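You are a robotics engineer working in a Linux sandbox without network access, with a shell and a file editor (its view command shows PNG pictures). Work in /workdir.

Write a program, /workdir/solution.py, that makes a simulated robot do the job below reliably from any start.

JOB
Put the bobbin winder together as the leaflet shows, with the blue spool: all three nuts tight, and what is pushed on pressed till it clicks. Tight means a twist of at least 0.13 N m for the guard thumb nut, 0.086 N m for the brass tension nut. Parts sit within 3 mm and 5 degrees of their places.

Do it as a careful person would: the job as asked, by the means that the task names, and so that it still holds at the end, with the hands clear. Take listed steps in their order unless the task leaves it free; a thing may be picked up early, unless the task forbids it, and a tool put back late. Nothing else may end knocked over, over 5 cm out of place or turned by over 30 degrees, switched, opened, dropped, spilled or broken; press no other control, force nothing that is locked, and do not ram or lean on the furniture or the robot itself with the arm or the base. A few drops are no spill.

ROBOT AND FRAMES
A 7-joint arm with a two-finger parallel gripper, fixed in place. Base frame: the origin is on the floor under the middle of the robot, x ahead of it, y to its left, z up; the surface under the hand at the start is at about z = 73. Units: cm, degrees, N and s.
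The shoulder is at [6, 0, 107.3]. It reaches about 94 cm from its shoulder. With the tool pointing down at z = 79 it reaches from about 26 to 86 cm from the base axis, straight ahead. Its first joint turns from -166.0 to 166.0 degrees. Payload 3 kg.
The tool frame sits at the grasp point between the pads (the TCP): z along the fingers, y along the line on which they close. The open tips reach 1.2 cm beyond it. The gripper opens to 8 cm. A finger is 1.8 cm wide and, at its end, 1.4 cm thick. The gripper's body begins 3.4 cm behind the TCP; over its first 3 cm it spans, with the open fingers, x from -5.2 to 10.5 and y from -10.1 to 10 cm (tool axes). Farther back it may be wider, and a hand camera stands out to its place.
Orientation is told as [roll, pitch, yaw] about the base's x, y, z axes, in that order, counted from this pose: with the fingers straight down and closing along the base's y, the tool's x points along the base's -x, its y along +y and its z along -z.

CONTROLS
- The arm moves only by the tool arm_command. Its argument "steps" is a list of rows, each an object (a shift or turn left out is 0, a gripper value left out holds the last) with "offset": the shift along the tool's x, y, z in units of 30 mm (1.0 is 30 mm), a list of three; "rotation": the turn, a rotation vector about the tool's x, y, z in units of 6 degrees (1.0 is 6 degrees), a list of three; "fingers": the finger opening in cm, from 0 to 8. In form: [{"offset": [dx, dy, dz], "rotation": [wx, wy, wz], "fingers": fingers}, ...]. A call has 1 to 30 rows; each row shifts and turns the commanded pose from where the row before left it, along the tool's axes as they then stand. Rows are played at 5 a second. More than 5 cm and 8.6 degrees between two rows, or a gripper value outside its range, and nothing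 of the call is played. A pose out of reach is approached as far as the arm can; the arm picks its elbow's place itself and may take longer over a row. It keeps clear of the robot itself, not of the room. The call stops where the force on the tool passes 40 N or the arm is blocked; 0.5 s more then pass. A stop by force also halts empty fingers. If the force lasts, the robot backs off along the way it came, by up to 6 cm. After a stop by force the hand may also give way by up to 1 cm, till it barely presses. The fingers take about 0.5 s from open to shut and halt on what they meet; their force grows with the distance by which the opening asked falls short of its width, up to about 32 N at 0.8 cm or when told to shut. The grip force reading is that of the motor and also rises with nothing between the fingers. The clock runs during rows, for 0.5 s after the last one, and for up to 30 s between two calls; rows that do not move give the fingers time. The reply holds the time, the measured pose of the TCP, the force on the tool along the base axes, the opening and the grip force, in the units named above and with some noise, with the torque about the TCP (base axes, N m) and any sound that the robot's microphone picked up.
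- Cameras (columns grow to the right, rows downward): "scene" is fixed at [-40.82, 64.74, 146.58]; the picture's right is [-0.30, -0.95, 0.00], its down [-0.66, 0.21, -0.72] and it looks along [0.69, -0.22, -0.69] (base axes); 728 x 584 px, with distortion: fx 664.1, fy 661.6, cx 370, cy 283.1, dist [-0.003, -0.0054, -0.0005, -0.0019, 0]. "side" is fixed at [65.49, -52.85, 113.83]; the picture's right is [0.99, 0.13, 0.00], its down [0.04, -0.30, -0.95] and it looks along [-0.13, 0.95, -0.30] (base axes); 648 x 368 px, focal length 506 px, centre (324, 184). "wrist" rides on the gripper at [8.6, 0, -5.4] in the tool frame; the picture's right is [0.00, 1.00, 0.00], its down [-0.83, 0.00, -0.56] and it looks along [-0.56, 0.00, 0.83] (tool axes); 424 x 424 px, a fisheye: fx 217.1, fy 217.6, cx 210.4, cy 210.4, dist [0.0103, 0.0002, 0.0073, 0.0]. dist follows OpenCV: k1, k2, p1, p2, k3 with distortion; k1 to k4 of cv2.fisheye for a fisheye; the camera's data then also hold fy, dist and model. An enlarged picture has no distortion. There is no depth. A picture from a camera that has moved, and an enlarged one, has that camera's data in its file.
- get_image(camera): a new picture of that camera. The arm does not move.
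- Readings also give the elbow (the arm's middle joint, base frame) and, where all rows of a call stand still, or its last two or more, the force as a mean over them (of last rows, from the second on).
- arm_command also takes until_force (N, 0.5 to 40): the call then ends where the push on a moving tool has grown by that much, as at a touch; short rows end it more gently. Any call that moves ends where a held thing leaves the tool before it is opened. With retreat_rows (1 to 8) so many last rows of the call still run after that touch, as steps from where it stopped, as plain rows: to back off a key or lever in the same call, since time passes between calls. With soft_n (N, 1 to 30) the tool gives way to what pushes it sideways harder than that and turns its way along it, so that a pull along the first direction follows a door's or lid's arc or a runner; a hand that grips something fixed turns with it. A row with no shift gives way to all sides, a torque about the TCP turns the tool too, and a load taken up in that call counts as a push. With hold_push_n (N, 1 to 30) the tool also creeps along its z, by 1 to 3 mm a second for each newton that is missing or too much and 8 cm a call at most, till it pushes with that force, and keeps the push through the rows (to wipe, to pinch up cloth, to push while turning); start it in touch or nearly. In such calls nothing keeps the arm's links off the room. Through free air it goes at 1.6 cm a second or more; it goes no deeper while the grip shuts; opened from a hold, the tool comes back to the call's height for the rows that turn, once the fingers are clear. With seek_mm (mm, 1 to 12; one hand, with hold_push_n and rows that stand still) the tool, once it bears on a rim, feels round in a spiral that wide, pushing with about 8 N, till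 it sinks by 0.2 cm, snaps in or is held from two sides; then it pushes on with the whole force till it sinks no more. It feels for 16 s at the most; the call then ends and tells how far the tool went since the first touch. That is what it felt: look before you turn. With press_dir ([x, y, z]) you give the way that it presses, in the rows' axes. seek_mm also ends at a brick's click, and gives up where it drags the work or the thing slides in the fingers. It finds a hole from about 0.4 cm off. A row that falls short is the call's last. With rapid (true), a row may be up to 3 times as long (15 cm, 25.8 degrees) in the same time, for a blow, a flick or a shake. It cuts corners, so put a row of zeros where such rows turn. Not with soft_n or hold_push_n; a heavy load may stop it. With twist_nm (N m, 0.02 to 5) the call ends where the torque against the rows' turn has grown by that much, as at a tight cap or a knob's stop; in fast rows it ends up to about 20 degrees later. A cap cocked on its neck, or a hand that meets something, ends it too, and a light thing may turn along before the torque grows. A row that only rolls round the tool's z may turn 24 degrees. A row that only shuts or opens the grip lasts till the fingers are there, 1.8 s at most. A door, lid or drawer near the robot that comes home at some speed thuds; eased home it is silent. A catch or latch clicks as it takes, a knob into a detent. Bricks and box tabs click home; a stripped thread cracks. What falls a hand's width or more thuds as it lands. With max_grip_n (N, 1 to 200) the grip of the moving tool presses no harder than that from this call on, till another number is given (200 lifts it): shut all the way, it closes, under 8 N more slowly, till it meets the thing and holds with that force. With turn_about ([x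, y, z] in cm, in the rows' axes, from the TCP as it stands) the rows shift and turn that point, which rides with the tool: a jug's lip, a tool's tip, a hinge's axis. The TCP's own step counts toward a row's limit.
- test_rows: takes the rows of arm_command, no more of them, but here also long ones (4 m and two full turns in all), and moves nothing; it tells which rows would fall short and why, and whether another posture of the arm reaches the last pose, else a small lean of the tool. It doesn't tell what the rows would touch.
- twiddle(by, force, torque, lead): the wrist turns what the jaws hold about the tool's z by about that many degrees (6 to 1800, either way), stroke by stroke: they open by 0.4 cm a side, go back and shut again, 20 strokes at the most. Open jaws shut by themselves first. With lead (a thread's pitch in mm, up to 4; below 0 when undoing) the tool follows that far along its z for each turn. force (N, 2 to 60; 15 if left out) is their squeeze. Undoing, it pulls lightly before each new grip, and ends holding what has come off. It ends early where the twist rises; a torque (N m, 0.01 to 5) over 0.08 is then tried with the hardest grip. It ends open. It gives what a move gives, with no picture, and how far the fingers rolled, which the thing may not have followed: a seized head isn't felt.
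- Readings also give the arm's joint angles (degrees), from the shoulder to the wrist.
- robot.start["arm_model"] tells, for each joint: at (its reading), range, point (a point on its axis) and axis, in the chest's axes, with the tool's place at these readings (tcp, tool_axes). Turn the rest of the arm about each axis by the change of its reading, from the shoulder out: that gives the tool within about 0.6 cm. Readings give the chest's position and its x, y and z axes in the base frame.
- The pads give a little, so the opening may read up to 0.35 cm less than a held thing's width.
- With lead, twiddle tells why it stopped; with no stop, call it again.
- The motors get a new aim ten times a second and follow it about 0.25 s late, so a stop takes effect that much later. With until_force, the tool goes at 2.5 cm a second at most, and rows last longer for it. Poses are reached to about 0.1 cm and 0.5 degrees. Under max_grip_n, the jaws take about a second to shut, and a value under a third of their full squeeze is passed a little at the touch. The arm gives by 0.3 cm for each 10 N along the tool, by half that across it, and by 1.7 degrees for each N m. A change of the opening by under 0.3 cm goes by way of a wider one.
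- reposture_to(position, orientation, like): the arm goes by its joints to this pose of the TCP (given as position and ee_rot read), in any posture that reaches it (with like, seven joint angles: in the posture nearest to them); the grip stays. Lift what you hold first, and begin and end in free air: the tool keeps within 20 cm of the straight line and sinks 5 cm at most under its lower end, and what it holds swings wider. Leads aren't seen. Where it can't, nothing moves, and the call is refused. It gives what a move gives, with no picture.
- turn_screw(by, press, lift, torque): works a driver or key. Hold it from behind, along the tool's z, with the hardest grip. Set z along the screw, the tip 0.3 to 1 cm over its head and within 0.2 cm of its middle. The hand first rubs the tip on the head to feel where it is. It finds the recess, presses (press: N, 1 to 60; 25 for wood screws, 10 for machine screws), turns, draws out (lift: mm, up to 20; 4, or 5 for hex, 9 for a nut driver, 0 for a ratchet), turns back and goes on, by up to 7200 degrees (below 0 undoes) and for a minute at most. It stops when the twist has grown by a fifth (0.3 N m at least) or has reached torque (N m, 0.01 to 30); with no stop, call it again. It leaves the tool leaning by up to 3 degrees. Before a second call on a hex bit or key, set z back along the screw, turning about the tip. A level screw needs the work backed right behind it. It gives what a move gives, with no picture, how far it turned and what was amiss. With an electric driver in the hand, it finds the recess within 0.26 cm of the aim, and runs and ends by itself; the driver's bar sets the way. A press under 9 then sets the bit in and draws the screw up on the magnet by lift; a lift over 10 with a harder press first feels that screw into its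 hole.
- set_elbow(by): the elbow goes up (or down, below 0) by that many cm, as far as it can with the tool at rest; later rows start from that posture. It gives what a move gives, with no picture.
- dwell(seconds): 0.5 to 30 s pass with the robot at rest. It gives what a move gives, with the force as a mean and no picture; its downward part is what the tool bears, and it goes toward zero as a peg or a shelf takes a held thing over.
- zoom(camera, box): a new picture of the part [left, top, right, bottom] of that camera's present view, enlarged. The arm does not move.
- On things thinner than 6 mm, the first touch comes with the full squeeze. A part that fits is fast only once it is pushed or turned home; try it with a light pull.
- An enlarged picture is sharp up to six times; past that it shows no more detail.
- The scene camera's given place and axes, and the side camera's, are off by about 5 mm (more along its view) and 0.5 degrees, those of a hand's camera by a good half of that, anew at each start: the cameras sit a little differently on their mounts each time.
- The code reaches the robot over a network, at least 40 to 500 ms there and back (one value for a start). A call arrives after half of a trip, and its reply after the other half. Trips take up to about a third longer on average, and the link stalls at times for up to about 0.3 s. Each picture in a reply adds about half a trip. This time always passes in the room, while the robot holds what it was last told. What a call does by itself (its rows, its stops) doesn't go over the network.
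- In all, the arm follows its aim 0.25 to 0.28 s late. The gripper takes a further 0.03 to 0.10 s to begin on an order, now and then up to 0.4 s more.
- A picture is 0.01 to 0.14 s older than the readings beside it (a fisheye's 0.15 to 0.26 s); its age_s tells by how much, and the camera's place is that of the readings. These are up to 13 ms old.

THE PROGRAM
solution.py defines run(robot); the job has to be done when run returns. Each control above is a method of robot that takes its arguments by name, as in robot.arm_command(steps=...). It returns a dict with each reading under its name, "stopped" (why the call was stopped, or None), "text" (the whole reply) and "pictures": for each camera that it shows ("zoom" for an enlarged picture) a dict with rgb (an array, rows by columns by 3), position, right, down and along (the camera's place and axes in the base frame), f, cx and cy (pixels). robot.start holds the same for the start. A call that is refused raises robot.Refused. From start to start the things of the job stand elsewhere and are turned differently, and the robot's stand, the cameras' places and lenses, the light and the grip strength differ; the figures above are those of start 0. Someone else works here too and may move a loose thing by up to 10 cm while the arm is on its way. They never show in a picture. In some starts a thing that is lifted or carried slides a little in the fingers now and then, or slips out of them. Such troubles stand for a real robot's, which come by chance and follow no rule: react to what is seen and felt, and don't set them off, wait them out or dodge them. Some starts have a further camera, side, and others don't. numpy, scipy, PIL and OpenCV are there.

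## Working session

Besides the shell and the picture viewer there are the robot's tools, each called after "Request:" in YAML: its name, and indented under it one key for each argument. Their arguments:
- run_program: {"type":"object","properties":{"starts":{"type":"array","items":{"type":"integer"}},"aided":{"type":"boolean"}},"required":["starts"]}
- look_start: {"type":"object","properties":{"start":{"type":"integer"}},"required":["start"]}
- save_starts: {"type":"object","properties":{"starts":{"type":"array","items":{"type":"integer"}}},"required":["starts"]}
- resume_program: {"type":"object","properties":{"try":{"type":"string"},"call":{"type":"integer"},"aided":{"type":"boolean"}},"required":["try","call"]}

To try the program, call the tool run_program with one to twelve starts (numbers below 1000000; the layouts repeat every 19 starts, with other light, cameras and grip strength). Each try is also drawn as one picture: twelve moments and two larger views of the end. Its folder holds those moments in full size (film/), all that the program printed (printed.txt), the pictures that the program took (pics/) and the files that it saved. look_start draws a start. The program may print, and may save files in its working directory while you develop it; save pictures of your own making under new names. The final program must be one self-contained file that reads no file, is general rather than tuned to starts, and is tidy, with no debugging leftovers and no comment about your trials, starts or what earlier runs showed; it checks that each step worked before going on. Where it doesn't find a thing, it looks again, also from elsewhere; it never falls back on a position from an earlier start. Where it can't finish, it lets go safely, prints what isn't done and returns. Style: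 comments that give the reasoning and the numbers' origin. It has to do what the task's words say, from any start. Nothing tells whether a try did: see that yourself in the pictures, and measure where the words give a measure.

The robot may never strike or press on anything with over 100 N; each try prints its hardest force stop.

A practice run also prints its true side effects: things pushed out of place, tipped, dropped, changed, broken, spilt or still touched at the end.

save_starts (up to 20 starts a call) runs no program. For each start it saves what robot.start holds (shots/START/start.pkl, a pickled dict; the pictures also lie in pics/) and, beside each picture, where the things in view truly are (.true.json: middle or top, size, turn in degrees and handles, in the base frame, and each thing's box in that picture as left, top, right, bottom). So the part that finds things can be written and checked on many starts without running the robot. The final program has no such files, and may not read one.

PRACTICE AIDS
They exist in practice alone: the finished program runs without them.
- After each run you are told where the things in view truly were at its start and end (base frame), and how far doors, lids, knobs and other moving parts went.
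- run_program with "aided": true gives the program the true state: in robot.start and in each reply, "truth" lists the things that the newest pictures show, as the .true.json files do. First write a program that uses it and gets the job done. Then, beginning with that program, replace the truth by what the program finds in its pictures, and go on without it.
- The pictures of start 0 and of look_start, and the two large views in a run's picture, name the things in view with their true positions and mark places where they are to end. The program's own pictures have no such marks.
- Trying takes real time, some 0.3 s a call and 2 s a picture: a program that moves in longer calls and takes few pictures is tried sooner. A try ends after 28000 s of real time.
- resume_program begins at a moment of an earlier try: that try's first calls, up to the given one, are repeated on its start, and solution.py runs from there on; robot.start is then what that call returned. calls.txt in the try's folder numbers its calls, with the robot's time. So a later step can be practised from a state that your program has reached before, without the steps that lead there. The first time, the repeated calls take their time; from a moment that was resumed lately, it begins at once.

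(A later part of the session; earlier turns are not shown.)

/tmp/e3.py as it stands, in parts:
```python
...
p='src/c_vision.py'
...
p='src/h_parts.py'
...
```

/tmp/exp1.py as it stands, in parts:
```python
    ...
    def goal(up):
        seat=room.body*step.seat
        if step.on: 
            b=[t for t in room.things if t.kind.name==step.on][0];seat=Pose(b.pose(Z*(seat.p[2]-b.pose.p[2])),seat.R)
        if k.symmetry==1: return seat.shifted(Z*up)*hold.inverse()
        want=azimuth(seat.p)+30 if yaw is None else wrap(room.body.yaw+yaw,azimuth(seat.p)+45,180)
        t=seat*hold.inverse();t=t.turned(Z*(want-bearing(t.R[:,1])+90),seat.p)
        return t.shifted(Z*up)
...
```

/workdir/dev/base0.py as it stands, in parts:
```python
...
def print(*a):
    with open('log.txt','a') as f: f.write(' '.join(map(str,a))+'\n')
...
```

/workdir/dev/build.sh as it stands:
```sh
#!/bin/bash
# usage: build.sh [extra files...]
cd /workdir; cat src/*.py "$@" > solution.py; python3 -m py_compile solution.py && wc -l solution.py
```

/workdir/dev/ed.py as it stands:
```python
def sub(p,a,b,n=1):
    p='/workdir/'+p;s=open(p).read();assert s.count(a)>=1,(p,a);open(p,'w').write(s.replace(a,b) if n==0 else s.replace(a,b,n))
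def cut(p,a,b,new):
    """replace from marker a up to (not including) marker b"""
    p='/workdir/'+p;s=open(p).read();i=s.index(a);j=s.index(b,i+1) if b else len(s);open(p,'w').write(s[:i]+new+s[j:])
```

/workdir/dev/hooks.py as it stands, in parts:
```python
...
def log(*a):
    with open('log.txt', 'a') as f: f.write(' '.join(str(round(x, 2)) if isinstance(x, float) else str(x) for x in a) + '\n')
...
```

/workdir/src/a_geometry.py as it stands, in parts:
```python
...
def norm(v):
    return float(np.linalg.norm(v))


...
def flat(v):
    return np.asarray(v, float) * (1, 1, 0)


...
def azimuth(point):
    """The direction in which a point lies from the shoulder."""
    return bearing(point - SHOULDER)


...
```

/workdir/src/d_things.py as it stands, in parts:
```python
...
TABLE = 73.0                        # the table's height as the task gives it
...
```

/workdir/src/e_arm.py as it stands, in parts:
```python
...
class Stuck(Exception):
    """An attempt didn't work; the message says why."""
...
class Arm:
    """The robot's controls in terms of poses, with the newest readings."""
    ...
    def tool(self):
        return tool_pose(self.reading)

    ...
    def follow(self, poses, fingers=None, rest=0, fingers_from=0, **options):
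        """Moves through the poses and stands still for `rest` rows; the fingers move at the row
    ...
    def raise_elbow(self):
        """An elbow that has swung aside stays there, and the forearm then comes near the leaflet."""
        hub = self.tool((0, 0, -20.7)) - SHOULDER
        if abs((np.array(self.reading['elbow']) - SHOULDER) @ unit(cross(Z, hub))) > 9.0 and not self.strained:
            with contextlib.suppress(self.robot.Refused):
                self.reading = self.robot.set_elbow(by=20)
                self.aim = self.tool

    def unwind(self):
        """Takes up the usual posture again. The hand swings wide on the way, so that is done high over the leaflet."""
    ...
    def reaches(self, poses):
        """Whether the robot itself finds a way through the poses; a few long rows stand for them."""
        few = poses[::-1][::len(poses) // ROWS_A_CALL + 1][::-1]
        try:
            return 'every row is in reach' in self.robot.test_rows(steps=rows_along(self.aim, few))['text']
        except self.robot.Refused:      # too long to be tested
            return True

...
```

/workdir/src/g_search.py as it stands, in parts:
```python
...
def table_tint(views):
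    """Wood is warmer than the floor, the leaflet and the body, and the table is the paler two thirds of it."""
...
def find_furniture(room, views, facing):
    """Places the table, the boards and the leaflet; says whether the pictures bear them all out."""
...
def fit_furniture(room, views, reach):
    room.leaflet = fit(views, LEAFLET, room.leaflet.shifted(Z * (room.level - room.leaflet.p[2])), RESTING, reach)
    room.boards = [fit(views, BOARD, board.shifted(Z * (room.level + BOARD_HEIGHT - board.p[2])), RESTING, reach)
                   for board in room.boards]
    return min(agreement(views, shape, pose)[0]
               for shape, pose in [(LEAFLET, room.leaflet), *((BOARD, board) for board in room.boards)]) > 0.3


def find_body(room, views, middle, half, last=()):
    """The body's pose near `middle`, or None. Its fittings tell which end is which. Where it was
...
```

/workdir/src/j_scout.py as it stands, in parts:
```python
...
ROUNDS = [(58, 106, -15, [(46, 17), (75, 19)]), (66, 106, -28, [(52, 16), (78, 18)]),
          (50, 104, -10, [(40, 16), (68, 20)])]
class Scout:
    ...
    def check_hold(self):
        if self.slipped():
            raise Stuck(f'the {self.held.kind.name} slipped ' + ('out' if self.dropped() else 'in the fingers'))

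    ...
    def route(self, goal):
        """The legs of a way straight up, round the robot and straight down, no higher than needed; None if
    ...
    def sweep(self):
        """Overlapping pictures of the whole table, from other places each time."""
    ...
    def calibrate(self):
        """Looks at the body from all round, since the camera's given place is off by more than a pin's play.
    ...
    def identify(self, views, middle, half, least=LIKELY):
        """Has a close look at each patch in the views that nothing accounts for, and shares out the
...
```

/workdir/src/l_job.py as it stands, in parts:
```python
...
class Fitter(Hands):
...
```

```bash
cd /workdir; cat runs/031_start144/log.txt | cut -c1-330; cat src/e_arm.py
```

```text
   #1 t=5 mv {'steps': 23} f=8.00 [57.42, -26.82, 106.11] [0.1, 15.0, -27.5] F [-0.1, 0.3, -0.1] gap 8.02 0.1 ['mean force: [0.12, -0.25, 0.31]']
   #2 look  [ 46.75 -21.33  73.  ] 17
   #3 look  [ 72.45 -34.78  73.  ] 19
   #4 t=10 mv {'steps': 14} f=8.00 [62.7, -11.58, 105.74] [-0.2, 15.1, -11.8] F [-1.1, -0.1, 0.1] gap 8.02 0.0 ['mean force: [0.03, 0.31, 0.03]']
   #5 look  [51.06 -9.27 73.  ] 17
   #6 look  [ 79.46 -15.12  73.  ] 19
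   #7 t=14 mv {'steps': 14} f=8.00 [63.95, 4.42, 105.68] [0.2, 15.2, 4.3] F [-0.1, -0.6, -0.7] gap 8.02 0.0 ['mean force: [0.13, 0.51, -0.04]']
   #8 look  [51.87  3.51 73.  ] 17
   #9 look  [80.78  5.72 73.  ] 19
   #10 t=17 mv {'steps': 14} f=8.00 [60.28, 20.09, 106.1] [-0.3, 14.9, 20.3] F [-0.3, -0.3, 0.2] gap 8.02 0.0 ['mean force: [-0.08, 0.36, 0.13]']
   #11 look  [49.12 16.01 73.  ] 17
   #12 look  [76.31 26.11 73.  ] 19
   #13 t=22 mv {'steps': 14} f=8.00 [52.78, 34.43, 106.23] [0.0, 14.9, 36.4] F [0.2, -0.1, 0.4] gap 8.02 0.1 ['mean force: [-0.16, 0.07, 0.0]']
   #14 look  [43.04 27.28 73.  ] 17
   #15 look  [66.39 44.48 73.  ] 19
   #16 t=25 mv {'steps': 14} f=8.00 [45.87, 41.66, 106.02] [-0.2, 14.7, 46.2] F [0.5, 0.1, -0.8] gap 8.02 0.1 ['out of reach, approached as far as the arm can: row 7 (row 7: joint 1 at its end (1 is at the shoulder); short by 2.2 cm and 2.0 degrees)']
   #17 t=28 mv {'steps': 12} f=8.00 [40.68, 36.05, 104.97] [0.2, 0.2, 46.3] F [0.0, 0.4, 0.0] gap 8.02 0.0 ['mean force: [-0.09, 0.07, -0.2]']
# ----------------------------------------------------------------------------------------------
# Moving the arm.
# ----------------------------------------------------------------------------------------------

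ROW_SHIFT, ROW_TURN = 4.5, 8.0      # a little under the 5 cm and 8.6 degrees that a row may have
ROWS_A_CALL = 30
# Joint 7 ends at -209 and 119 degrees and reads about azimuth - yaw, so the hand's yaw counted
# from the arm's direction (its twist) can run from -119 to 209. Near the ends the arm swings its elbow aside.
TWIST_RANGE = (-105.0, 195.0)
STRAIGHT_WRIST = 15.0               # bent by less than this, the wrist makes joints 5 and 7 spin


class Stuck(Exception):
    """An attempt didn't work; the message says why."""


class NoRoom(Stuck):
    """The hand can't go where it was meant to, and hasn't moved."""


class Missing(Stuck):
    """A part has been sought everywhere in vain, so there is no point in another attempt."""


def hand_pose(p, yaw, lean=0.0):
    """The tool pointing down at a yaw; `lean` swings the fingers away from the camera's side."""
    return Pose(p, turn(Z * yaw) @ TOOL_DOWN @ turn(-Y * lean))


def posture(tool):
    """With the elbow up: the arm's stretch from shoulder to wrist, the hand's twist and the wrist's downward bend.
    The lengths are those in robot.start['arm_model']: upper arm 32.7, forearm 39.3 with its axis 12 degrees off,
    then 8.8 out to joint 7's axis and 20.7 along it to the TCP."""
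    hub = tool.p - 20.7 * tool.axis - SHOULDER
    forearm, side = unit(hub), unit(cross(Z, hub))
    for _ in range(3):
        out = unit(forearm - (forearm @ tool.axis) * tool.axis)
        wrist = hub - 8.8 * out
        stretch = norm(wrist)
        droop = np.degrees(np.arccos(np.clip((stretch ** 2 + 39.3 ** 2 - 32.7 ** 2) / (2 * stretch * 39.3), -1, 1)))
        forearm = turn((droop + 12.1) * side) @ wrist / stretch
    bend = bearing((forearm @ tool.axis, cross(forearm, tool.axis) @ side))
    return stretch, wrap(bearing(-out @ tool.R), np.mean(TWIST_RANGE)), bend


def twist_and_tilt(tool):
    """A tool's turn about itself and the rotation vector of its tilt, both counted from the arm's direction."""
    R = turn(-Z * azimuth(tool.p)) @ tool.R
    tilt = swing(-Z, R[:, 2])
    return wrap(bearing(-(tilt.T @ R)[:, 0]), posture(tool)[1]), turn_vector(tilt)


def within_reach(tool, spare=0.0):
    """A quick guess at whether the arm reaches a pose with some cm to spare; test_rows has the last word."""
    return 27.0 < posture(tool)[0] < 32.7 + 39.3 - spare


def easy_twist(tool):
    return TWIST_RANGE[0] <= posture(tool)[1] <= TWIST_RANGE[1]


def between(a, b, share):
    return Pose(a.p + share * (b.p - a.p), turn(share * turn_vector(b.R @ a.R.T)) @ a.R)


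def straight(a, b, step=ROW_SHIFT):
    """Poses along the straight way from a to b, without a."""
    count = int(max(norm(b.p - a.p) / step, norm(turn_vector(b.R @ a.R.T)) / ROW_TURN)) + 1
    return [between(a, b, s) for s in np.arange(1, count + 1) / count]


def arc(a, b):
    """Poses from a to b round the robot, turning the hand the way that joint 7 allows. A wrist that is nearly
    straight may come out on its far side when the tilt changes, so it is bent back the way it came."""
    def way(first, last):
        def at(s):
            direction, r, z, twist, *tilt = first + s * (last - first)
            return Pose(flat(SHOULDER) + r * heading(direction) + z * Z,
                        turn(Z * direction) @ turn(tilt) @ turn(Z * twist) @ TOOL_DOWN)

        probes = [at(s) for s in np.linspace(0, 1, 13)]
        longest = max(max(norm(v.p - u.p) / ROW_SHIFT, norm(turn_vector(v.R @ u.R.T)) / ROW_TURN)
                      for u, v in zip(probes, probes[1:]))
        count = int(12 * longest) + 1
        return [at(s) for s in np.arange(1, count + 1) / count]

    start, end = [np.array([azimuth(t.p), radius(t.p), t.p[2], twist, *tilt])
                  for t in (a, b) for twist, tilt in [twist_and_tilt(t)]]
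    end[0] = wrap(end[0], start[0])
    poses = way(start, end)
    if norm(end[4:] - start[4:]) < 15 or min(posture(pose)[2] for pose in [a, *poses]) > STRAIGHT_WRIST:
        return poses
    upright = [np.array([stop[0], min(stop[1], 68.0), *stop[2:4], 0, 0, 0]) for stop in (start, end)]
    return way(start, upright[0]) + way(*upright) + way(upright[1], end)


def rows_along(start, poses):
    return [{'offset': (before.local(after.p) / 3).round(6).tolist(),
             'rotation': (turn_vector(before.R.T @ after.R) / 6).round(6).tolist()}
            for before, after in zip([start, *poses], poses)]


def tool_pose(reading):
    return Pose(reading['position'],
                Rotation.from_euler('xyz', reading['ee_rot'], degrees=True).as_matrix() @ TOOL_DOWN)


class Arm:
    """The robot's controls in terms of poses, with the newest readings."""

    def __init__(self, robot):
        self.robot, self.reading = robot, robot.start
        self.aim = self.tool            # the pose from which the next row counts, as far as it can be told
        self.lens = Lens(robot.start['pictures']['wrist'], self.tool)
        self.clicked = False

    @property
    def tool(self):
        return tool_pose(self.reading)

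    @property
    def gap(self):
        return self.reading['finger_gap']

    @property
    def strained(self):
        """Whether the wrist is far from its usual posture, in which joint 5 reads about 0 and joint 6 about 50."""
        return abs(self.reading['joint angles'][4]) > 75 or self.reading['joint angles'][5] < STRAIGHT_WRIST

    def command(self, rows, **options):
        """Plays rows. Returns why they were stopped, or None."""
        try:
            self.reading = self.robot.arm_command(steps=rows, **options)
        except self.robot.Refused as why:       # the rows before fell short, so the next pose is too far
            raise Stuck(f'the arm could not go on ({why})') from None
        heard = ' '.join(line for line in self.reading['text'].splitlines() if 'heard' in line)
        self.clicked = (self.clicked or 'snap' in heard or 'click' in heard) and 'pop' not in heard
        self.aim = self.tool
        return self.reading['stopped']

    def follow(self, poses, fingers=None, rest=0, fingers_from=0, **options):
        """Moves through the poses and stands still for `rest` rows; the fingers move at the row
        `fingers_from`. Returns why it stopped, or None."""
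        poses = [*poses, *[poses[-1] if poses else self.aim] * rest]
        for first in range(0, len(poses), ROWS_A_CALL):
            part = poses[first:first + ROWS_A_CALL]
            rows = rows_along(self.aim, part)
            if fingers is not None and first <= fingers_from < first + len(rows):
                rows[fingers_from - first]['fingers'] = float(np.clip(fingers, 0, 8))
            if self.command(rows, **options):
                break
            # The arm scatters by about 0.5 mm round its aim at each move, so only half of a small miss is real.
            if norm(self.tool.p - part[-1].p) < 0.25 and not {'soft_n', 'hold_push_n'} & set(options):
                self.aim = between(part[-1], self.tool, 0.5)
        return self.reading['stopped']

    def line(self, goal, step=ROW_SHIFT, **options):
        return self.follow(straight(self.aim, goal, step), **options)

    def shut(self, rest=2):
        """Shuts the fingers. The jolt of their touch may stop the call, which leaves them slack."""
        if self.follow([], 0.0, rest):
            self.follow([], 0.0, rest)

    def roll(self, by, **options):
        """Rolls the tool about itself, clockwise as seen from behind, in rows of up to 24 degrees."""
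        count = int(abs(by) / 23.9) + 1
        return self.command([{'rotation': [0.0, 0.0, float(by) / count / 6]}] * count, **options)

    def raise_elbow(self):
        """An elbow that has swung aside stays there, and the forearm then comes near the leaflet."""
        hub = self.tool((0, 0, -20.7)) - SHOULDER
        if abs((np.array(self.reading['elbow']) - SHOULDER) @ unit(cross(Z, hub))) > 9.0 and not self.strained:
            with contextlib.suppress(self.robot.Refused):
                self.reading = self.robot.set_elbow(by=20)
                self.aim = self.tool

    def unwind(self):
        """Takes up the usual posture again. The hand swings wide on the way, so that is done high over the leaflet."""
        direction = azimuth(self.tool.p)
        high = flat(SHOULDER) + 45 * heading(direction) + Z * (TABLE + 45)
        for point in (flat(self.aim.p) + Z * (TABLE + 28), high):
            self.line(Pose(point, self.aim.R))
        with contextlib.suppress(self.robot.Refused):
            self.reading = self.robot.reposture_to(position=high.tolist(), orientation=[0.0, 0.0, float(direction)],
                                                   like=[float(direction), 0.0, 0.0, 110.0, 0.0, 70.0, 0.0])
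            self.aim = self.tool

    def reaches(self, poses):
        """Whether the robot itself finds a way through the poses; a few long rows stand for them."""
        few = poses[::-1][::len(poses) // ROWS_A_CALL + 1][::-1]
        try:
            return 'every row is in reach' in self.robot.test_rows(steps=rows_along(self.aim, few))['text']
        except self.robot.Refused:      # too long to be tested
            return True

    def look(self, point, half):
        """An enlarged wrist picture that shows `half` cm round a point."""
        box = self.lens.box((self.tool * self.lens.mount).local(point), half)
        return View(self.robot.zoom(camera='wrist', box=box)['pictures']['zoom'], self.lens, self.gap)

    def viewpoint(self, point, yaw, lean, distance, off_axis=0.0):
        """The tool's pose at which the camera sees a point `off_axis` degrees above its picture's middle."""
        camera = hand_pose((0, 0, 0), yaw, lean) * self.lens.mount
        return hand_pose(point - camera(distance * turn(X * off_axis) @ Z), yaw, lean)
```

```bash
cd /workdir; cat src/j_scout.py; cat runs/031_start144/calls.txt | cut -c1-200 | tail -25; ls runs/031_start144
```

```text
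# ----------------------------------------------------------------------------------------------
# Getting about and looking round.
# ----------------------------------------------------------------------------------------------

CARRY = 8.0         # the fingers and what they hold travel this far over the table, above any loose part
# Rounds over the table: the TCP's radius, height and lean, and the radius and half size of each picture.
# All are higher than the leaflet, which isn't known yet on the first round.
ROUNDS = [(58, 106, -15, [(46, 17), (75, 19)]), (66, 106, -28, [(52, 16), (78, 18)]),
          (50, 104, -10, [(40, 16), (68, 20)])]


class Scout:
    """Keeps the picture of the room up to date, and takes the hand through it."""

    def __init__(self, robot):
        self.arm, self.room = Arm(robot), Room()
        self.held = None                # a thing whose pose counts from the tool's
        self.firm_gap = 0.0             # the opening at which the fingers met it
        # The scene camera is aimed at the work, which tells where to start looking.
        scene = camera_pose(robot.start['pictures']['scene'])
        self.facing = azimuth(scene.p + scene.axis * (TABLE - scene.p[2]) / scene.axis[2])
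        self.rounds = 0

    def dropped(self):
        return self.held is not None and self.arm.gap < 0.07        # the post's wire, the thinnest thing, gives 0.12

    def slipped(self):
        """Whether the held part is gone or only caught by something thinner, as a disc by its faces."""
        return self.dropped() or self.held is not None and self.arm.gap < self.firm_gap - 0.45

    def check_hold(self):
        if self.slipped():
            raise Stuck(f'the {self.held.kind.name} slipped ' + ('out' if self.dropped() else 'in the fingers'))

    def bulk(self):
        """Points on all that moves with the tool, in its frame, with the fingers at any opening."""
        load = [self.held.pose(self.held.shape.corners)] if self.held else []
        return np.vstack([HAND, finger_skin(8.0), finger_skin(2.0), *load])

    def route(self, goal):
        """The legs of a way straight up, round the robot and straight down, no higher than needed; None if
        there is none. The arm lags by 0.25 s, so two still rows keep it from cutting a corner."""
        start, bulk, room = self.arm.aim, self.bulk(), self.room

        def free(pose):
            points = pose(bulk)
            return points[:, 2].min() > room.level + CARRY and room.clearance(points, enough=2.0) >= 1.5

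        def lifted(pose, height, widest):
            inward = max(0.0, radius(pose.p) - widest) * heading(azimuth(pose.p))
            return pose.shifted(Z * max(0.0, height - pose.p[2]) - inward)

        for widest, height in itertools.product((np.inf, 60.0), room.level + np.arange(CARRY + 1.5, 40, 2.5)):
            up, over = lifted(start, height, widest), lifted(goal, height, widest)
            # A load is drawn in first, so that it stays over ground where the hand can work.
            inner = lifted(up, height, max(68.0, radius(over.p)) if self.held else np.inf)
            across = arc(up, inner) + arc(inner, over)
            if all(within_reach(pose, -0.2) for pose in across) and all(map(free, [up, *across][::-1])):
                return straight(start, up) + [up] * 2, across + [over] * 2, straight(over, goal)
        return None

    def go(self, goal, fingers=None, rest=3):
        """Takes the hand to a pose. The fingers change their opening once they are up in free air."""
        legs = self.route(goal)
        if legs and self.arm.strained and not self.arm.reaches(sum(legs, [])):
            log('NOTE unwind', self.arm.reading['joint angles'])
            self.arm.unwind()
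            legs = self.route(goal)
        if legs is None:
            raise Stuck('there is no free way for the hand')
        up, across, down = legs
        stopped = self.arm.follow(up + across + down, fingers, rest, len(up))
        self.check_hold()
        if stopped or norm(self.arm.tool.p - goal.p) > 1.0:
            raise Stuck(f'the hand did not arrive ({stopped})')
        self.arm.raise_elbow()

    def look(self, point, half, skip=()):
        view = self.arm.look(point, half)
        view.blockers = self.room.solids(skip)
        if self.held and self.held not in skip:
            view.blockers.append((self.held.shape, self.arm.tool * self.held.pose))
        return view

    def face(self, point, distance, twist=0.0, lean=0.0, off_axis=0.0, skip=()):
        """Takes the camera to where it sees a point, as near to the wished stance as the room allows."""
        changes = sorted(itertools.product((0, 25, -25, 55, -55, 90, -90, 135, 180), (0, 12, -12, 25, -25), (1, 1.3)),
                         key=lambda c: abs(c[0]) / 25 + abs(c[1]) / 12 + 5 * (c[2] - 1))
        bulk, around = self.bulk(), point + np.array([X, -X, Y, -Y]) * 0.8
        for blind in (False, True):
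            for more_twist, more_lean, farther in changes:
                pose = self.arm.viewpoint(point, azimuth(point) + twist + more_twist, lean + more_lean,
                                          distance * farther, off_axis)
                eye = (pose * self.arm.lens.mount).p
                hidden = any(shape.hides(at.local(around), at.local(eye)).any() for shape, at in self.room.solids(skip))
                if (within_reach(pose, 1.5) and easy_twist(pose) and (blind or not hidden)
                        and pose(bulk)[:, 2].min() > self.room.level + 12
                        and self.room.clearance(pose(bulk)) > 2.0 and self.route(pose)):
                    return self.go(pose, None if self.held else 8.0, rest=4)
        raise NoRoom('there is no room to look')

    def look_round(self, point, half, distance, stances, skip, off_axis=0.0):
        """Pictures of a point from those of the stances (twist, lean) that the room allows."""
        views = []
        for twist, lean in stances:
            with contextlib.suppress(NoRoom):
                self.face(point, distance, twist, lean, off_axis, skip)
                views.append(self.look(point, half, skip))
        return views

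    def sweep(self):
        """Overlapping pictures of the whole table, from other places each time."""
        r, z, lean, tiles = ROUNDS[self.rounds % len(ROUNDS)]
        directions = self.facing + np.arange(-64, 65, 16) + (0, 6, -6, 3)[self.rounds % 4]
        self.rounds += 1
        if abs(wrap(azimuth(self.arm.tool.p) - directions[-1])) < abs(wrap(azimuth(self.arm.tool.p) - directions[0])):
            directions = directions[::-1]
        views = []
        for direction in directions:
            self.go(hand_pose(flat(SHOULDER) + r * heading(direction) + z * Z, direction, lean), 8.0)
            views += [self.look(flat(SHOULDER) + at * heading(direction) + self.room.level * Z, half)
                      for at, half in tiles]
        return views

    def survey(self):
        """Finds the furniture and the body, calibrates the camera on the body, then finds the parts."""
        room = self.room
        for _ in ROUNDS:
            room.leaflet, room.boards = None, []
            views = self.sweep()
            self.arm.lens.wood = table_tint(views)
            if find_furniture(room, views, self.facing):
                room.body = find_body(room, views, room.table.p, 60)
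                if room.body is not None and self.calibrate():
                    break
        else:
            raise Stuck('the table with the winder is not to be seen')
        fit_furniture(room, views, 0.4)
        self.identify(views, room.table.p, 66)

    def calibrate(self):
        """Looks at the body from all round, since the camera's given place is off by more than a pin's play.
        Says whether all the pictures then agree, which they don't if the body was moved meanwhile."""
        room, pairs = self.room, []
        for twist, lean, distance, off_axis in ((-90, 0, 25, 0), (0, -25, 27, 10), (0, 25, 30, 0), (0, 0, 27, 15),
                                                (90, 0, 25, 0), (180, 0, 25, 0)):
            self.face(room.body.p + Z, distance, twist, lean, off_axis, skip=[BODY])
            pairs.append([self.look(room.body((x, 0, 1)), 6.5, [BODY]) for x in (-5, 5)])
        views = sum(pairs, [])
        rough = calibrate(views, BODY, room.body, (1.0, 0.7, 0.5, 0.3))
        pose = calibrate(views, BODY_TOP, rough, (0.3, 0.2, 0.1, 0.05))
        log('CAL', pose.p, pose.yaw, agreement(views, BODY_TOP, pose), self.arm.lens.error.p, turn_vector(self.arm.lens.error.R))
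        if min(agreement(pair, BODY_TOP, pose)[0] for pair in pairs) < SEEN:
            self.arm.lens.error = Pose()
            return False
        room.body, room.level = pose, pose.p[2] - BODY_HEIGHT
        return True

    def identify(self, views, middle, half, least=LIKELY):
        """Has a close look at each patch in the views that nothing accounts for, and shares out the
        lost things among those that are like them by `least`."""
        room = self.room
        evidence = [Evidence(view, room) for view in views]
        lost = [thing for thing in room.loose if thing.lost]
        kinds = list(dict.fromkeys(thing.kind for thing in lost))
        finds, visited = [], []
        for _ in range(3):      # parts that touch make one patch, so what is left of it gets another look
            patches = [patch for patch in seeds(evidence, room, middle, half)
                       if all(norm(patch[0] - spot) > 1.2 for spot in visited)]
            while patches:
                spot, extent = patches.pop(int(np.argmin([norm(p[0] - self.arm.tool.p) for p in patches])))
                visited.append(spot)
                close, results = [], None
                # Polished steel may mirror the wood, so a doubtful patch is seen from two sides.
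                for twist in (0, 120):
                    with contextlib.suppress(NoRoom):
                        self.face(spot, 22.0, twist)
                    TAG[0] = 'seed'
                    close.append(Evidence(self.look(spot, np.clip(extent + 2.0, 3.5, 9.0)), room))
                    for find in finds:
                        close[-1].cover(*likeliest(find)[1:])
                    results = recognise([*close, *evidence], room, kinds, spot, results)
                    log('SEED', spot, round(extent, 1), [(k.name, round(float(m), 2), int(p.tilt)) for k, (m, p) in sorted(results.items(), key=lambda r: -r[1][0])[:3]])
                    if not 0.25 < likeliest(results)[0] < 0.55:
                        break
                if likeliest(results)[0] > LIKELY:
                    finds.append(results)
                    for item in evidence:
                        item.cover(*likeliest(results)[1:])
        marks = np.array([[results.get(thing.kind, (0.0,))[0] for results in finds] for thing in lost])
        for row, column in zip(*linear_sum_assignment(marks.reshape(len(lost), -1), maximize=True)):
            thing = lost[row]
            if marks[row, column] > least:
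                thing.seen(finds[column][thing.kind][1])

    def review(self, views, middle, half, least):
        """Gives up the known things that are gone from the views, and looks for the lost ones in them."""
        for thing in self.room.loose:
            if not thing.lost and norm(flat(thing.middle - middle)) < half:
                evidence = [Evidence(view, self.room, [thing]) for view in views
                            if view.inside(view.project(thing.middle))]
                mark = likeness(evidence, thing.kind, thing.pose)
                thing.lost = mark is not None and mark < 0.15
                log('REVIEW', thing.kind.name, mark)
        self.identify(views, middle, half, least)

    def find(self, kind):
        """The nearest loose part of a kind. For a lost one it looks where it last was, then on and behind
        the winder, then, if there is no other, everywhere. A doubtful likeness only counts the second time round."""
        room = self.room
        things = [thing for thing in room.loose if thing.kind is kind]
        looks = [(flat(thing.middle) + Z * room.level, 15.0, ((0, 0), (100, -20)))
                 for thing in things if thing.lost and thing.pose is not None]
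        looks += [(room.body.p, 22.0, ((-80, -10), (45, -25), (170, -10))), (None, 66.0, ())]
        for least, (spot, half, stances) in [*itertools.product((SEEN, LIKELY), looks), (LIKELY, looks[-1])]:
            if not (all if spot is None or least < SEEN else any)(thing.lost for thing in things):
                break
            TAG[0] = 'find'
            if spot is None:
                self.review(self.sweep(), room.table.p, half, least)
            else:
                self.review(self.look_round(spot, half, 34.0, stances, [BODY, *room.mounted]), spot, 1.2 * half, least)
        found = [thing for thing in things if not thing.lost]
        if not found:
            raise Missing(f'the {kind.name} is nowhere to be seen')
        return min(found, key=lambda thing: norm(thing.middle - room.body.p))

    def see_body(self, point):
        """Whether the body still stands where it did, by a picture round a point on it. In its place it
        gives an agreement of 0.6 to 0.8; a fit to the wrong edges gives up to 0.55."""
        room, winder = self.room, self.room.winder()
        TAG[0] = 'body'
        view = self.look(point, 9.0, [BODY, *room.mounted])
        pose = fit([view], winder, room.body, RESTING, 0.25)
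        mark, count = agreement([view], winder, pose)
        log('BODY', pose.p - room.body.p, pose.yaw - room.body.yaw, mark, count)
        if count < 250:     # most of it is hidden, as behind the guard, so what was known is the better guess
            return count < 60 or (mark > 0.5 and norm(pose.p - room.body.p) < 0.2)
        if mark > 0.58:
            room.body = pose
        return mark > 0.58

    def locate_body(self):
        """Finds the body anew, looking past what the hand holds."""
        room = self.room
        for stances in (((0, 0), (100, 0)), ((-60, 0), (170, 0))):
            TAG[0] = 'locate'
            views = self.look_round(room.body.p, 20.0, 36.0, stances, [BODY, *room.mounted], 20.0)
            pose = find_body(room, views, room.body.p, 30, [room.body]) if views else None
            log('NOTE locate', pose and (pose.p - room.body.p, pose.yaw - room.body.yaw))
            if pose is not None:
                room.body = pose
                return

    def check_body(self):
        """A mishap may have shifted the body, and then nothing near it would be recognised."""
        def stands():
            self.face(self.room.body.p, 24.0, skip=[BODY, *self.room.mounted])
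            return self.see_body(self.room.body.p)

        with contextlib.suppress(NoRoom):
            if not stands():
                self.locate_body()
                stands()


1 5.2 s arm_command
2 6.7 s set_elbow
3 6.8 s zoom
4 6.9 s zoom
5 10.3 s arm_command
6 10.3 s zoom
7 10.4 s zoom
8 13.8 s arm_command
9 13.8 s zoom
10 13.9 s zoom
11 17.3 s arm_command
12 18.3 s set_elbow
13 18.4 s zoom
14 18.5 s zoom
15 21.9 s arm_command
16 22.8 s set_elbow
17 22.8 s zoom
18 22.9 s zoom
19 25.0 s arm_command
20 27.9 s arm_command
21 30.0 s set_elbow
calls.txt
film
film.png
log.txt
pics
printed.txt
solution.py
start.pkl
v
```

```bash
cd /workdir; python3 - <<'EOF'
import pickle,glob
for d in sorted(glob.glob('runs/031*')+glob.glob('runs/028*')):
    s=pickle.load(open(d+'/start.pkl','rb'))
    n=sum('set_elbow' in l for l in open(d+'/calls.txt')); m=sum('reposture' in l for l in open(d+'/calls.txt'))
    print(d,s['position'],s['ee_rot'],s['joint angles'],s['elbow'],s['chest position'],n,m,[l.split()[0] for l in open(d+'/calls.txt') if 'set_elbow' in l])
s=pickle.load(open('runs/031_start144/start.pkl','rb'))
print(s['arm_model'])
EOF
grep -h "out of reach" runs/031*/log.txt runs/028*/log.txt | sed 's/.*out of reach/out of reach/' | cut -c1-200 | head -40
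```

```text
runs/028_start127 [51.69, 21.51, 99.57] [0.0, 0.0, 0.0] [25.2, -1.8, 0.0, 132.7, 0.0, 49.2, 25.2] [12.71, 3.21, 138.82] [0.03, 0.0, 107.31] 13 0 ['46', '414', '643', '659', '664', '676', '747', '935', '954', '961', '964', '1112', '1390']
runs/028_start128 [31.47, 45.56, 102.55] [0.0, 0.0, 0.0] [59.9, -1.4, 0.9, 127.4, 0.0, 54.1, 60.8] [9.54, 6.55, 139.02] [0.01, -0.01, 107.3] 2 0 ['138', '738']
runs/028_start129 [21.81, 45.03, 100.35] [0.0, 0.0, 0.0] [70.5, -6.9, 0.2, 137.4, 0.0, 49.6, 70.6] [7.34, 4.15, 139.58] [-0.01, -0.01, 107.31] 0 0 []
runs/028_start130 [5.16, 41.17, 104.37] [0.0, 0.0, 0.0] [66.4, -23.8, 23.8, 145.6, 11.2, 56.9, 82.2] [0.52, -4.09, 139.21] [-0.01, -0.01, 107.29] 1 0 ['483']
runs/028_start131 [32.35, 45.68, 106.2] [0.0, 0.0, 0.0] [59.4, -2.9, 0.6, 123.4, 0.0, 59.5, 60.0] [9.05, 5.9, 139.17] [-0.01, -0.02, 107.29] 1 0 ['341']
runs/028_start132 [32.62, 39.88, 107.22] [0.0, 0.0, 0.0] [56.0, -11.6, 0.2, 131.5, 0.0, 60.1, 56.2] [6.85, 1.46, 140.32] [0.02, -0.01, 107.28] 0 0 []
runs/028_start133 [12.03, 37.56, 105.21] [0.0, 0.0, 0.0] [78.8, -28.4, 2.0, 150.0, 1.1, 58.4, 80.0] [4.24, -7.68, 138.96] [0.0, -0.0, 107.29] 0 0 []
runs/028_start134 [4.39, 38.79, 108.37] [0.0, 0.0, 0.0] [67.7, -31.2, 22.5, 145.2, 12.7, 64.6, 81.6] [-0.7, -7.92, 138.21] [-0.01, 0.02, 107.31] 2 0 ['347', '484']
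runs/028_start135 [8.33, 44.04, 107.74] [0.0, 0.0, 0.0] [65.7, -19.8, 19.9, 137.5, 7.6, 61.4, 80.9] [1.79, -1.87, 140.04] [0.01, -0.0, 107.3] 0 0 []
runs/028_start136 [-8.45, 39.4, 99.43] [0.0, 0.0, 0.0] [98.6, -16.2, 11.6, 148.3, 4.4, 47.7, 106.8] [4.57, -1.28, 140.08] [-0.01, 0.01, 107.31] 0 0 []
runs/028_start137 [36.8, 41.53, 101.72] [0.0, 0.0, 0.0] [51.8, -1.6, 1.6, 128.9, 0.1, 52.7, 53.4] [10.4, 5.74, 139.19] [0.01, -0.01, 107.3] 0 0 []
runs/031_start138 [18.38, 35.27, 108.82] [0.0, 0.0, 0.0] [70.6, -31.8, 0.1, 147.2, 0.1, 64.6, 70.6] [2.85, -9.18, 138.29] [-0.01, -0.01, 107.31] 1 0 ['70']
runs/031_start139 [44.54, 33.14, 100.41] [0.0, 0.0, 0.0] [40.6, -2.0, 0.1, 131.5, 0.0, 50.5, 40.7] [11.53, 4.8, 139.16] [-0.01, 0.0, 107.28] 0 0 []
runs/031_start140 [19.16, 50.12, 101.72] [0.0, 0.0, 0.0] [74.5, -1.4, 0.7, 128.7, 0.0, 52.7, 75.3] [8.2, 7.28, 139.16] [-0.03, -0.0, 107.3] 4 0 ['58', '433', '448', '873']
runs/031_start141 [27.63, 36.99, 103.64] [0.0, 0.0, 0.0] [59.5, -18.1, 0.2, 143.6, 0.1, 54.6, 59.6] [4.99, -1.88, 140.23] [0.01, 0.0, 107.33] 1 0 ['353']
runs/031_start142 [8.84, 51.39, 108.76] [0.0, 0.0, 0.0] [71.1, -6.5, 15.2, 123.4, 1.9, 62.9, 85.4] [5.22, 4.58, 139.95] [-0.0, 0.0, 107.31] 1 0 ['158']
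runs/031_start143 [26.79, 39.88, 99.07] [0.0, 0.0, 0.0] [61.9, -10.4, 0.6, 143.3, 0.1, 47.1, 62.3] [7.07, 2.4, 139.88] [0.0, -0.01, 107.3] 1 0 ['665']
runs/031_start144 [36.37, 13.51, 105.72] [0.0, 0.0, 0.0] [63.7, -47.8, -36.4, 155.2, -28.1, 68.9, 48.3] [2.04, -19.2, 133.35] [0.0, -0.01, 107.3] 4 0 ['2', '12', '16', '21']
runs/031_start145 [42.71, 23.01, 101.74] [0.0, 0.0, 0.0] [32.0, -15.7, 0.1, 144.3, 0.0, 51.4, 32.1] [5.79, -0.3, 140.02] [0.0, 0.0, 107.32] 1 0 ['508']
runs/031_start146 [9.77, 50.27, 101.1] [0.0, 0.0, 0.0] [78.7, -3.2, 7.0, 131.8, 0.5, 51.4, 85.3] [6.28, 6.63, 139.21] [0.0, 0.0, 107.3] 0 0 []
runs/031_start147 [34.62, 35.1, 109.06] [0.0, 0.0, 0.0] [50.7, -17.2, 0.1, 134.3, 0.0, 62.8, 50.8] [4.95, -0.86, 139.9] [-0.0, 0.0, 107.29] 1 0 ['134']
{'at': [63.73, -47.79, -36.4, 155.2, -28.09, 68.92, 48.25], 'range': [[-164.0, 164.0], [-99.0, 99.0], [-164.0, 164.0], [6.0, 174.0], [-164.0, 164.0], [-33.0, 179.0], [-209.0, 119.0]], 'point': [[6.0, 0.0, 0.0], [6.0, 0.0, 0.0], [-4.36, -20.99, 21.23], [2.01, -19.15, 26.15], [30.5, 6.94, 19.12], [30.5, 6.94, 19.12], [36.36, 13.51, 8.42]], 'axis': [[0.0, 0.0, 1.0], [-0.8967, 0.4426, 0.0], [-0.3278, -0.6642, 0.6719], [-0.5453, 0.7138, 0.4396], [0.6211, 0.6962, -0.3599], [-0.7461, 0.6658, 0.0003], [-0.0004, 0.0, -1.0]], 'slides': [False, False, False, False, False, False, False], 'tcp': [36.35, 13.51, -1.58], 'tool_axes': [[-1.0, 0.0, 0.0004], [0.0, 1.0, 0.0], [-0.0004, 0.0, -1.0]]}
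out of reach, approached as far as the arm can: row 7 (row 7: joint 1 at its end (1 is at the shoulder); short by 2.2 cm and 2.0 degrees)']
out of reach, approached as far as the arm can: row 7 (row 7: the arm would meet the robot's body; short by 1.7 cm and 2.0 degrees)"]
```

View /workdir/runs/031_start144/film.png

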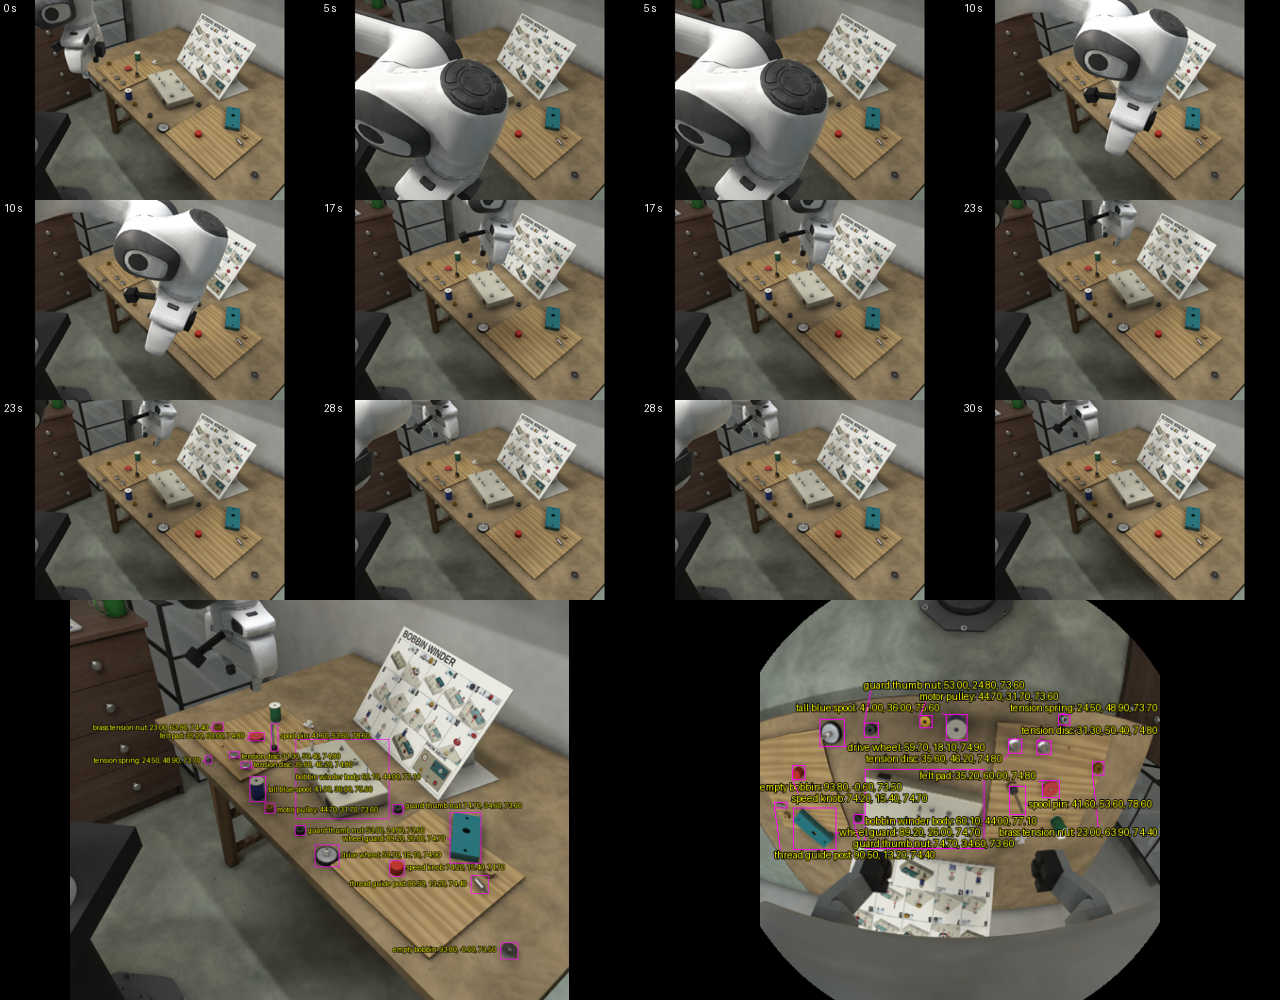

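```bash
cd /workdir; cat > dev/probe_sh.py <<'EOF'

def run(robot):
    f = Fitter(robot)
    cmd0, el0 = Arm.command, Arm.raise_elbow
    def cmd(self, rows, **a):
        r = cmd0(self, rows, **a); print('mv', round(azimuth(self.tool.p)), self.reading['joint angles']); return r
    def el(self):
        t = self.reading['t']; el0(self)
        if t != self.reading['t']: print('  elbow', self.reading['joint angles'])
    Arm.command, Arm.raise_elbow = cmd, el
    try:
        f.sweep()
    except Stuck as why:
        print(why)
    f.arm.unwind(); print('unwound', f.arm.reading['joint angles'], f.arm.reading['position'])
    f.sweep()
EOF
dev/build.sh dev/hooks.py dev/probe_sh.py
```

```text
2763 solution.py
```

Request:
run_program:
  starts: [144]
  aided: true

```text
start 144: the program ran to its end; ended at 67 s after 49 calls; force stops 0; side effects: none; picture: runs/032_start144/film.png
truly, at the start (base frame, cm): bobbin winder body middle [60.1, 44.0, 77.1], turned 121.0 degrees; drive wheel middle [59.7, 18.1, 74.9], turned 13.0 degrees; wheel guard middle [89.2, 26.0, 74.7], turned 81.0 degrees; tension disc middle [35.6, 46.2, 74.8], turned -45.0 degrees; tension disc middle [31.3, 50.4, 74.8], turned -45.0 degrees; tension spring middle [24.5, 48.9, 73.7], turned -46.0 degrees; felt pad middle [35.2, 60.0, 74.8], turned -45.0 degrees; tall blue spool middle [41.0, 36.0, 75.6], turned 23.0 degrees; motor pulley middle [44.7, 31.7, 73.6], turned 93.0 degrees; guard thumb nut middle [74.7, 34.6, 73.6], turned 108.0 degrees; guard thumb nut middle [53.0, 24.8, 73.6], turned 53.0 degrees; empty bobbin middle [93.8, -0.6, 73.5], turned 91.0 degrees; speed knob middle [74.2, 15.4, 74.7], turned 103.0 degrees; thread guide post middle [90.5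, 13.2, 74.4], turned 30.0 degrees; brass tension nut middle [23.0, 63.9, 74.4], turned 120.0 degrees; spool pin middle [41.6, 53.6, 78.6], turned -45.0 degrees
truly, at the end (base frame, cm): bobbin winder body middle [60.1, 44.0, 77.1], turned 121.0 degrees; drive wheel middle [59.7, 18.1, 74.9], turned 13.0 degrees; wheel guard middle [89.2, 26.0, 74.7], turned 81.0 degrees; tension disc middle [35.6, 46.2, 74.8], turned -45.0 degrees; tension disc middle [31.3, 50.4, 74.8], turned -45.0 degrees; tension spring middle [24.5, 48.9, 73.7], turned -46.0 degrees; felt pad middle [35.2, 60.0, 74.8], turned -45.0 degrees; tall blue spool middle [41.0, 36.0, 75.6], turned 23.0 degrees; motor pulley middle [44.7, 31.7, 73.6], turned 93.0 degrees; guard thumb nut middle [74.7, 34.6, 73.6], turned 108.0 degrees; guard thumb nut middle [53.0, 24.8, 73.6], turned 53.0 degrees; empty bobbin middle [93.8, -0.6, 73.5], turned 91.0 degrees; speed knob middle [74.2, 15.4, 74.7], turned 103.0 degrees; thread guide post middle [90.5, 13.2, 74.4], turned 30.0 degrees; brass tension nut middle [23.0, 63.9, 74.4], turned 120.0 degrees; spool pin middle [41.6, 53.6, 78.6], turned -45.0 degrees
mv -28 [97.1, -31.6, -112.1, 96.4, -25.5, 87.3, 18.1]
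  elbow [124.2, -17.6, -148.0, 97.3, -8.1, 82.9, 5.8]
mv -12 [127.7, -21.0, -132.9, 97.8, -13.8, 83.3, 10.1]
mv 4 [138.6, -24.3, -126.2, 96.8, -17.2, 84.3, 12.2]
mv 20 [148.6, -27.5, -117.9, 96.9, -21.7, 85.8, 15.6]
  elbow [153.1, -24.2, -124.3, 97.2, -17.9, 84.6, 13.0]
mv 36 [160.0, -33.0, -110.0, 96.1, -27.2, 87.9, 19.4]
  elbow [161.6, -31.0, -112.7, 96.3, -25.2, 87.2, 17.5]
mv 46 [163.8, -55.8, -90.0, 94.4, -48.1, 100.1, 32.4]
the hand did not arrive (None)
mv 46 [163.6, -58.0, -93.6, 98.3, -50.5, 95.0, 33.1]
mv 45 [140.0, -52.4, -64.7, 108.7, -37.4, 109.1, 37.0]
unwound [44.2, -20.1, 1.4, 123.9, 0.3, 76.1, -0.4] [37.45, 32.2, 117.96]
mv 106 [93.9, 51.0, 27.9, 43.6, -17.7, 116.4, 6.9]
mv 90 [80.1, 50.6, 23.4, 42.9, -15.0, 116.8, 6.1]
mv 74 [65.7, 49.6, 19.2, 44.3, -12.2, 115.7, 4.8]
mv 58 [51.6, 49.5, 14.7, 43.7, -9.3, 115.8, 3.8]
mv 42 [37.6, 48.4, 10.4, 45.1, -6.4, 115.1, 2.8]
mv 26 [23.8, 50.4, 5.8, 40.5, -4.0, 117.1, 1.6]
mv 11 [9.9, 48.4, 1.7, 44.8, -1.2, 114.9, 0.5]
mv -6 [-4.6, 49.2, -2.6, 43.3, 1.8, 115.7, -0.9]
mv -22 [-18.5, 49.4, -6.9, 42.9, 4.4, 116.0, -1.6]
```

```bash
cd /workdir; cat > /tmp/e.py <<'EOF'
exec(open('/workdir/dev/ed.py').read())
sub('src/e_arm.py','''    def command(self, rows''','''    @property
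    def backward(self):
        """Whether the shoulder has come round back to front, as it may when the upper arm passes the vertical.
        Joint 3 then no longer reads about 0, and joint 1 comes to its end before the table does."""
        return abs(self.reading['joint angles'][2]) > 90

    def command(self, rows''')
sub('src/e_arm.py','''        for point in (flat(self.aim.p) + Z * (TABLE + 28), high):''','''        for point in (flat(self.aim.p) + Z * max(self.aim.p[2], TABLE + 28), high):''')
sub('src/j_scout.py','''        legs = self.route(goal)
        if legs and self.arm.strained and not self.arm.reaches(sum(legs, [])):
            log('NOTE unwind', self.arm.reading['joint angles'])
            self.arm.unwind()
            legs = self.route(goal)
        if legs is None:
            raise Stuck('there is no free way for the hand')
        up, across, down = legs
        stopped = self.arm.follow(up + across + down, fingers, rest, len(up))
        self.check_hold()
        if stopped or norm(self.arm.tool.p - goal.p) > 1.0:
            raise Stuck(f'the hand did not arrive ({stopped})')
        self.arm.raise_elbow()
''','''        arm, legs = self.arm, self.route(goal)
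        hampered = legs and (arm.strained or arm.backward) and not arm.reaches(sum(legs, []))
        if hampered or (legs and arm.backward and not self.held):
            log('NOTE unwind', arm.reading['joint angles'])
            arm.unwind()
            legs = self.route(goal)
        if legs is None:
            raise Stuck('there is no free way for the hand')
        up, across, down = legs
        stopped = arm.follow(up + across + down, fingers, rest, len(up))
        self.check_hold()
        if stopped or norm(arm.tool.p - goal.p) > 1.0:
            raise Stuck(f'the hand did not arrive ({stopped or "out of reach"})')
        arm.raise_elbow()
''')
cut('src/j_scout.py','''        for _ in ROUNDS:
''','''    def calibrate(self)''','''        for _ in ROUNDS * 2:
            room.leaflet, room.boards = None, []
            with contextlib.suppress(Stuck):    # the next round goes other ways
                views = self.sweep()
                self.arm.lens.wood = table_tint(views)
                if not find_furniture(room, views, self.facing):
                    continue
                room.body = find_body(room, views, room.table.p, 60)
                if room.body is not None and self.calibrate():
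                    fit_furniture(room, views, 0.4)
                    return self.identify(views, room.table.p, 66)
        raise Stuck('the table with the winder could not be surveyed')

''')
EOF
python3 /tmp/e.py; dev/build.sh dev/hooks.py; for s in 140 141 142 143 145 146 139; do echo "== $s"; grep -nE "STUCK|NOTE (unwind|post)" runs/031_start$s/log.txt | cut -c1-160; done; grep -c thud runs/031*/log.txt
```

```text
2754 solution.py
== 140
488:STUCK the guide post slipped out
561:STUCK the guide post slipped in the fingers
662:NOTE post off by -1.05
764:STUCK the tension disc cannot be brought to its place as it is held
888:STUCK the spring lies otherwise than it seemed to
== 141
456:STUCK the guide post cannot be brought to its place as it is held
571:NOTE post off by -1.19
== 142
517:NOTE post off by -1.07
613:STUCK the tension disc slipped out
649:STUCK the tension disc cannot be brought to its place as it is held
719:STUCK the tension disc slipped out
== 143
202:STUCK the wheel guard slipped out
530:NOTE post off by 1.43
== 145
443:STUCK the guide post lies otherwise than it seemed to
451:STUCK the guide post lies otherwise than it seemed to
528:NOTE post off by -1.66
== 146
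510:NOTE post off by 0.12
604:STUCK the fingers missed the tension disc
== 139
158:STUCK the motor pulley is not where it was
592:NOTE post off by 1.8
runs/031_start138/log.txt:0
runs/031_start139/log.txt:0
runs/031_start140/log.txt:0
runs/031_start141/log.txt:0
runs/031_start142/log.txt:0
runs/031_start143/log.txt:0
runs/031_start144/log.txt:0
runs/031_start145/log.txt:0
runs/031_start146/log.txt:0
runs/031_start147/log.txt:0
```

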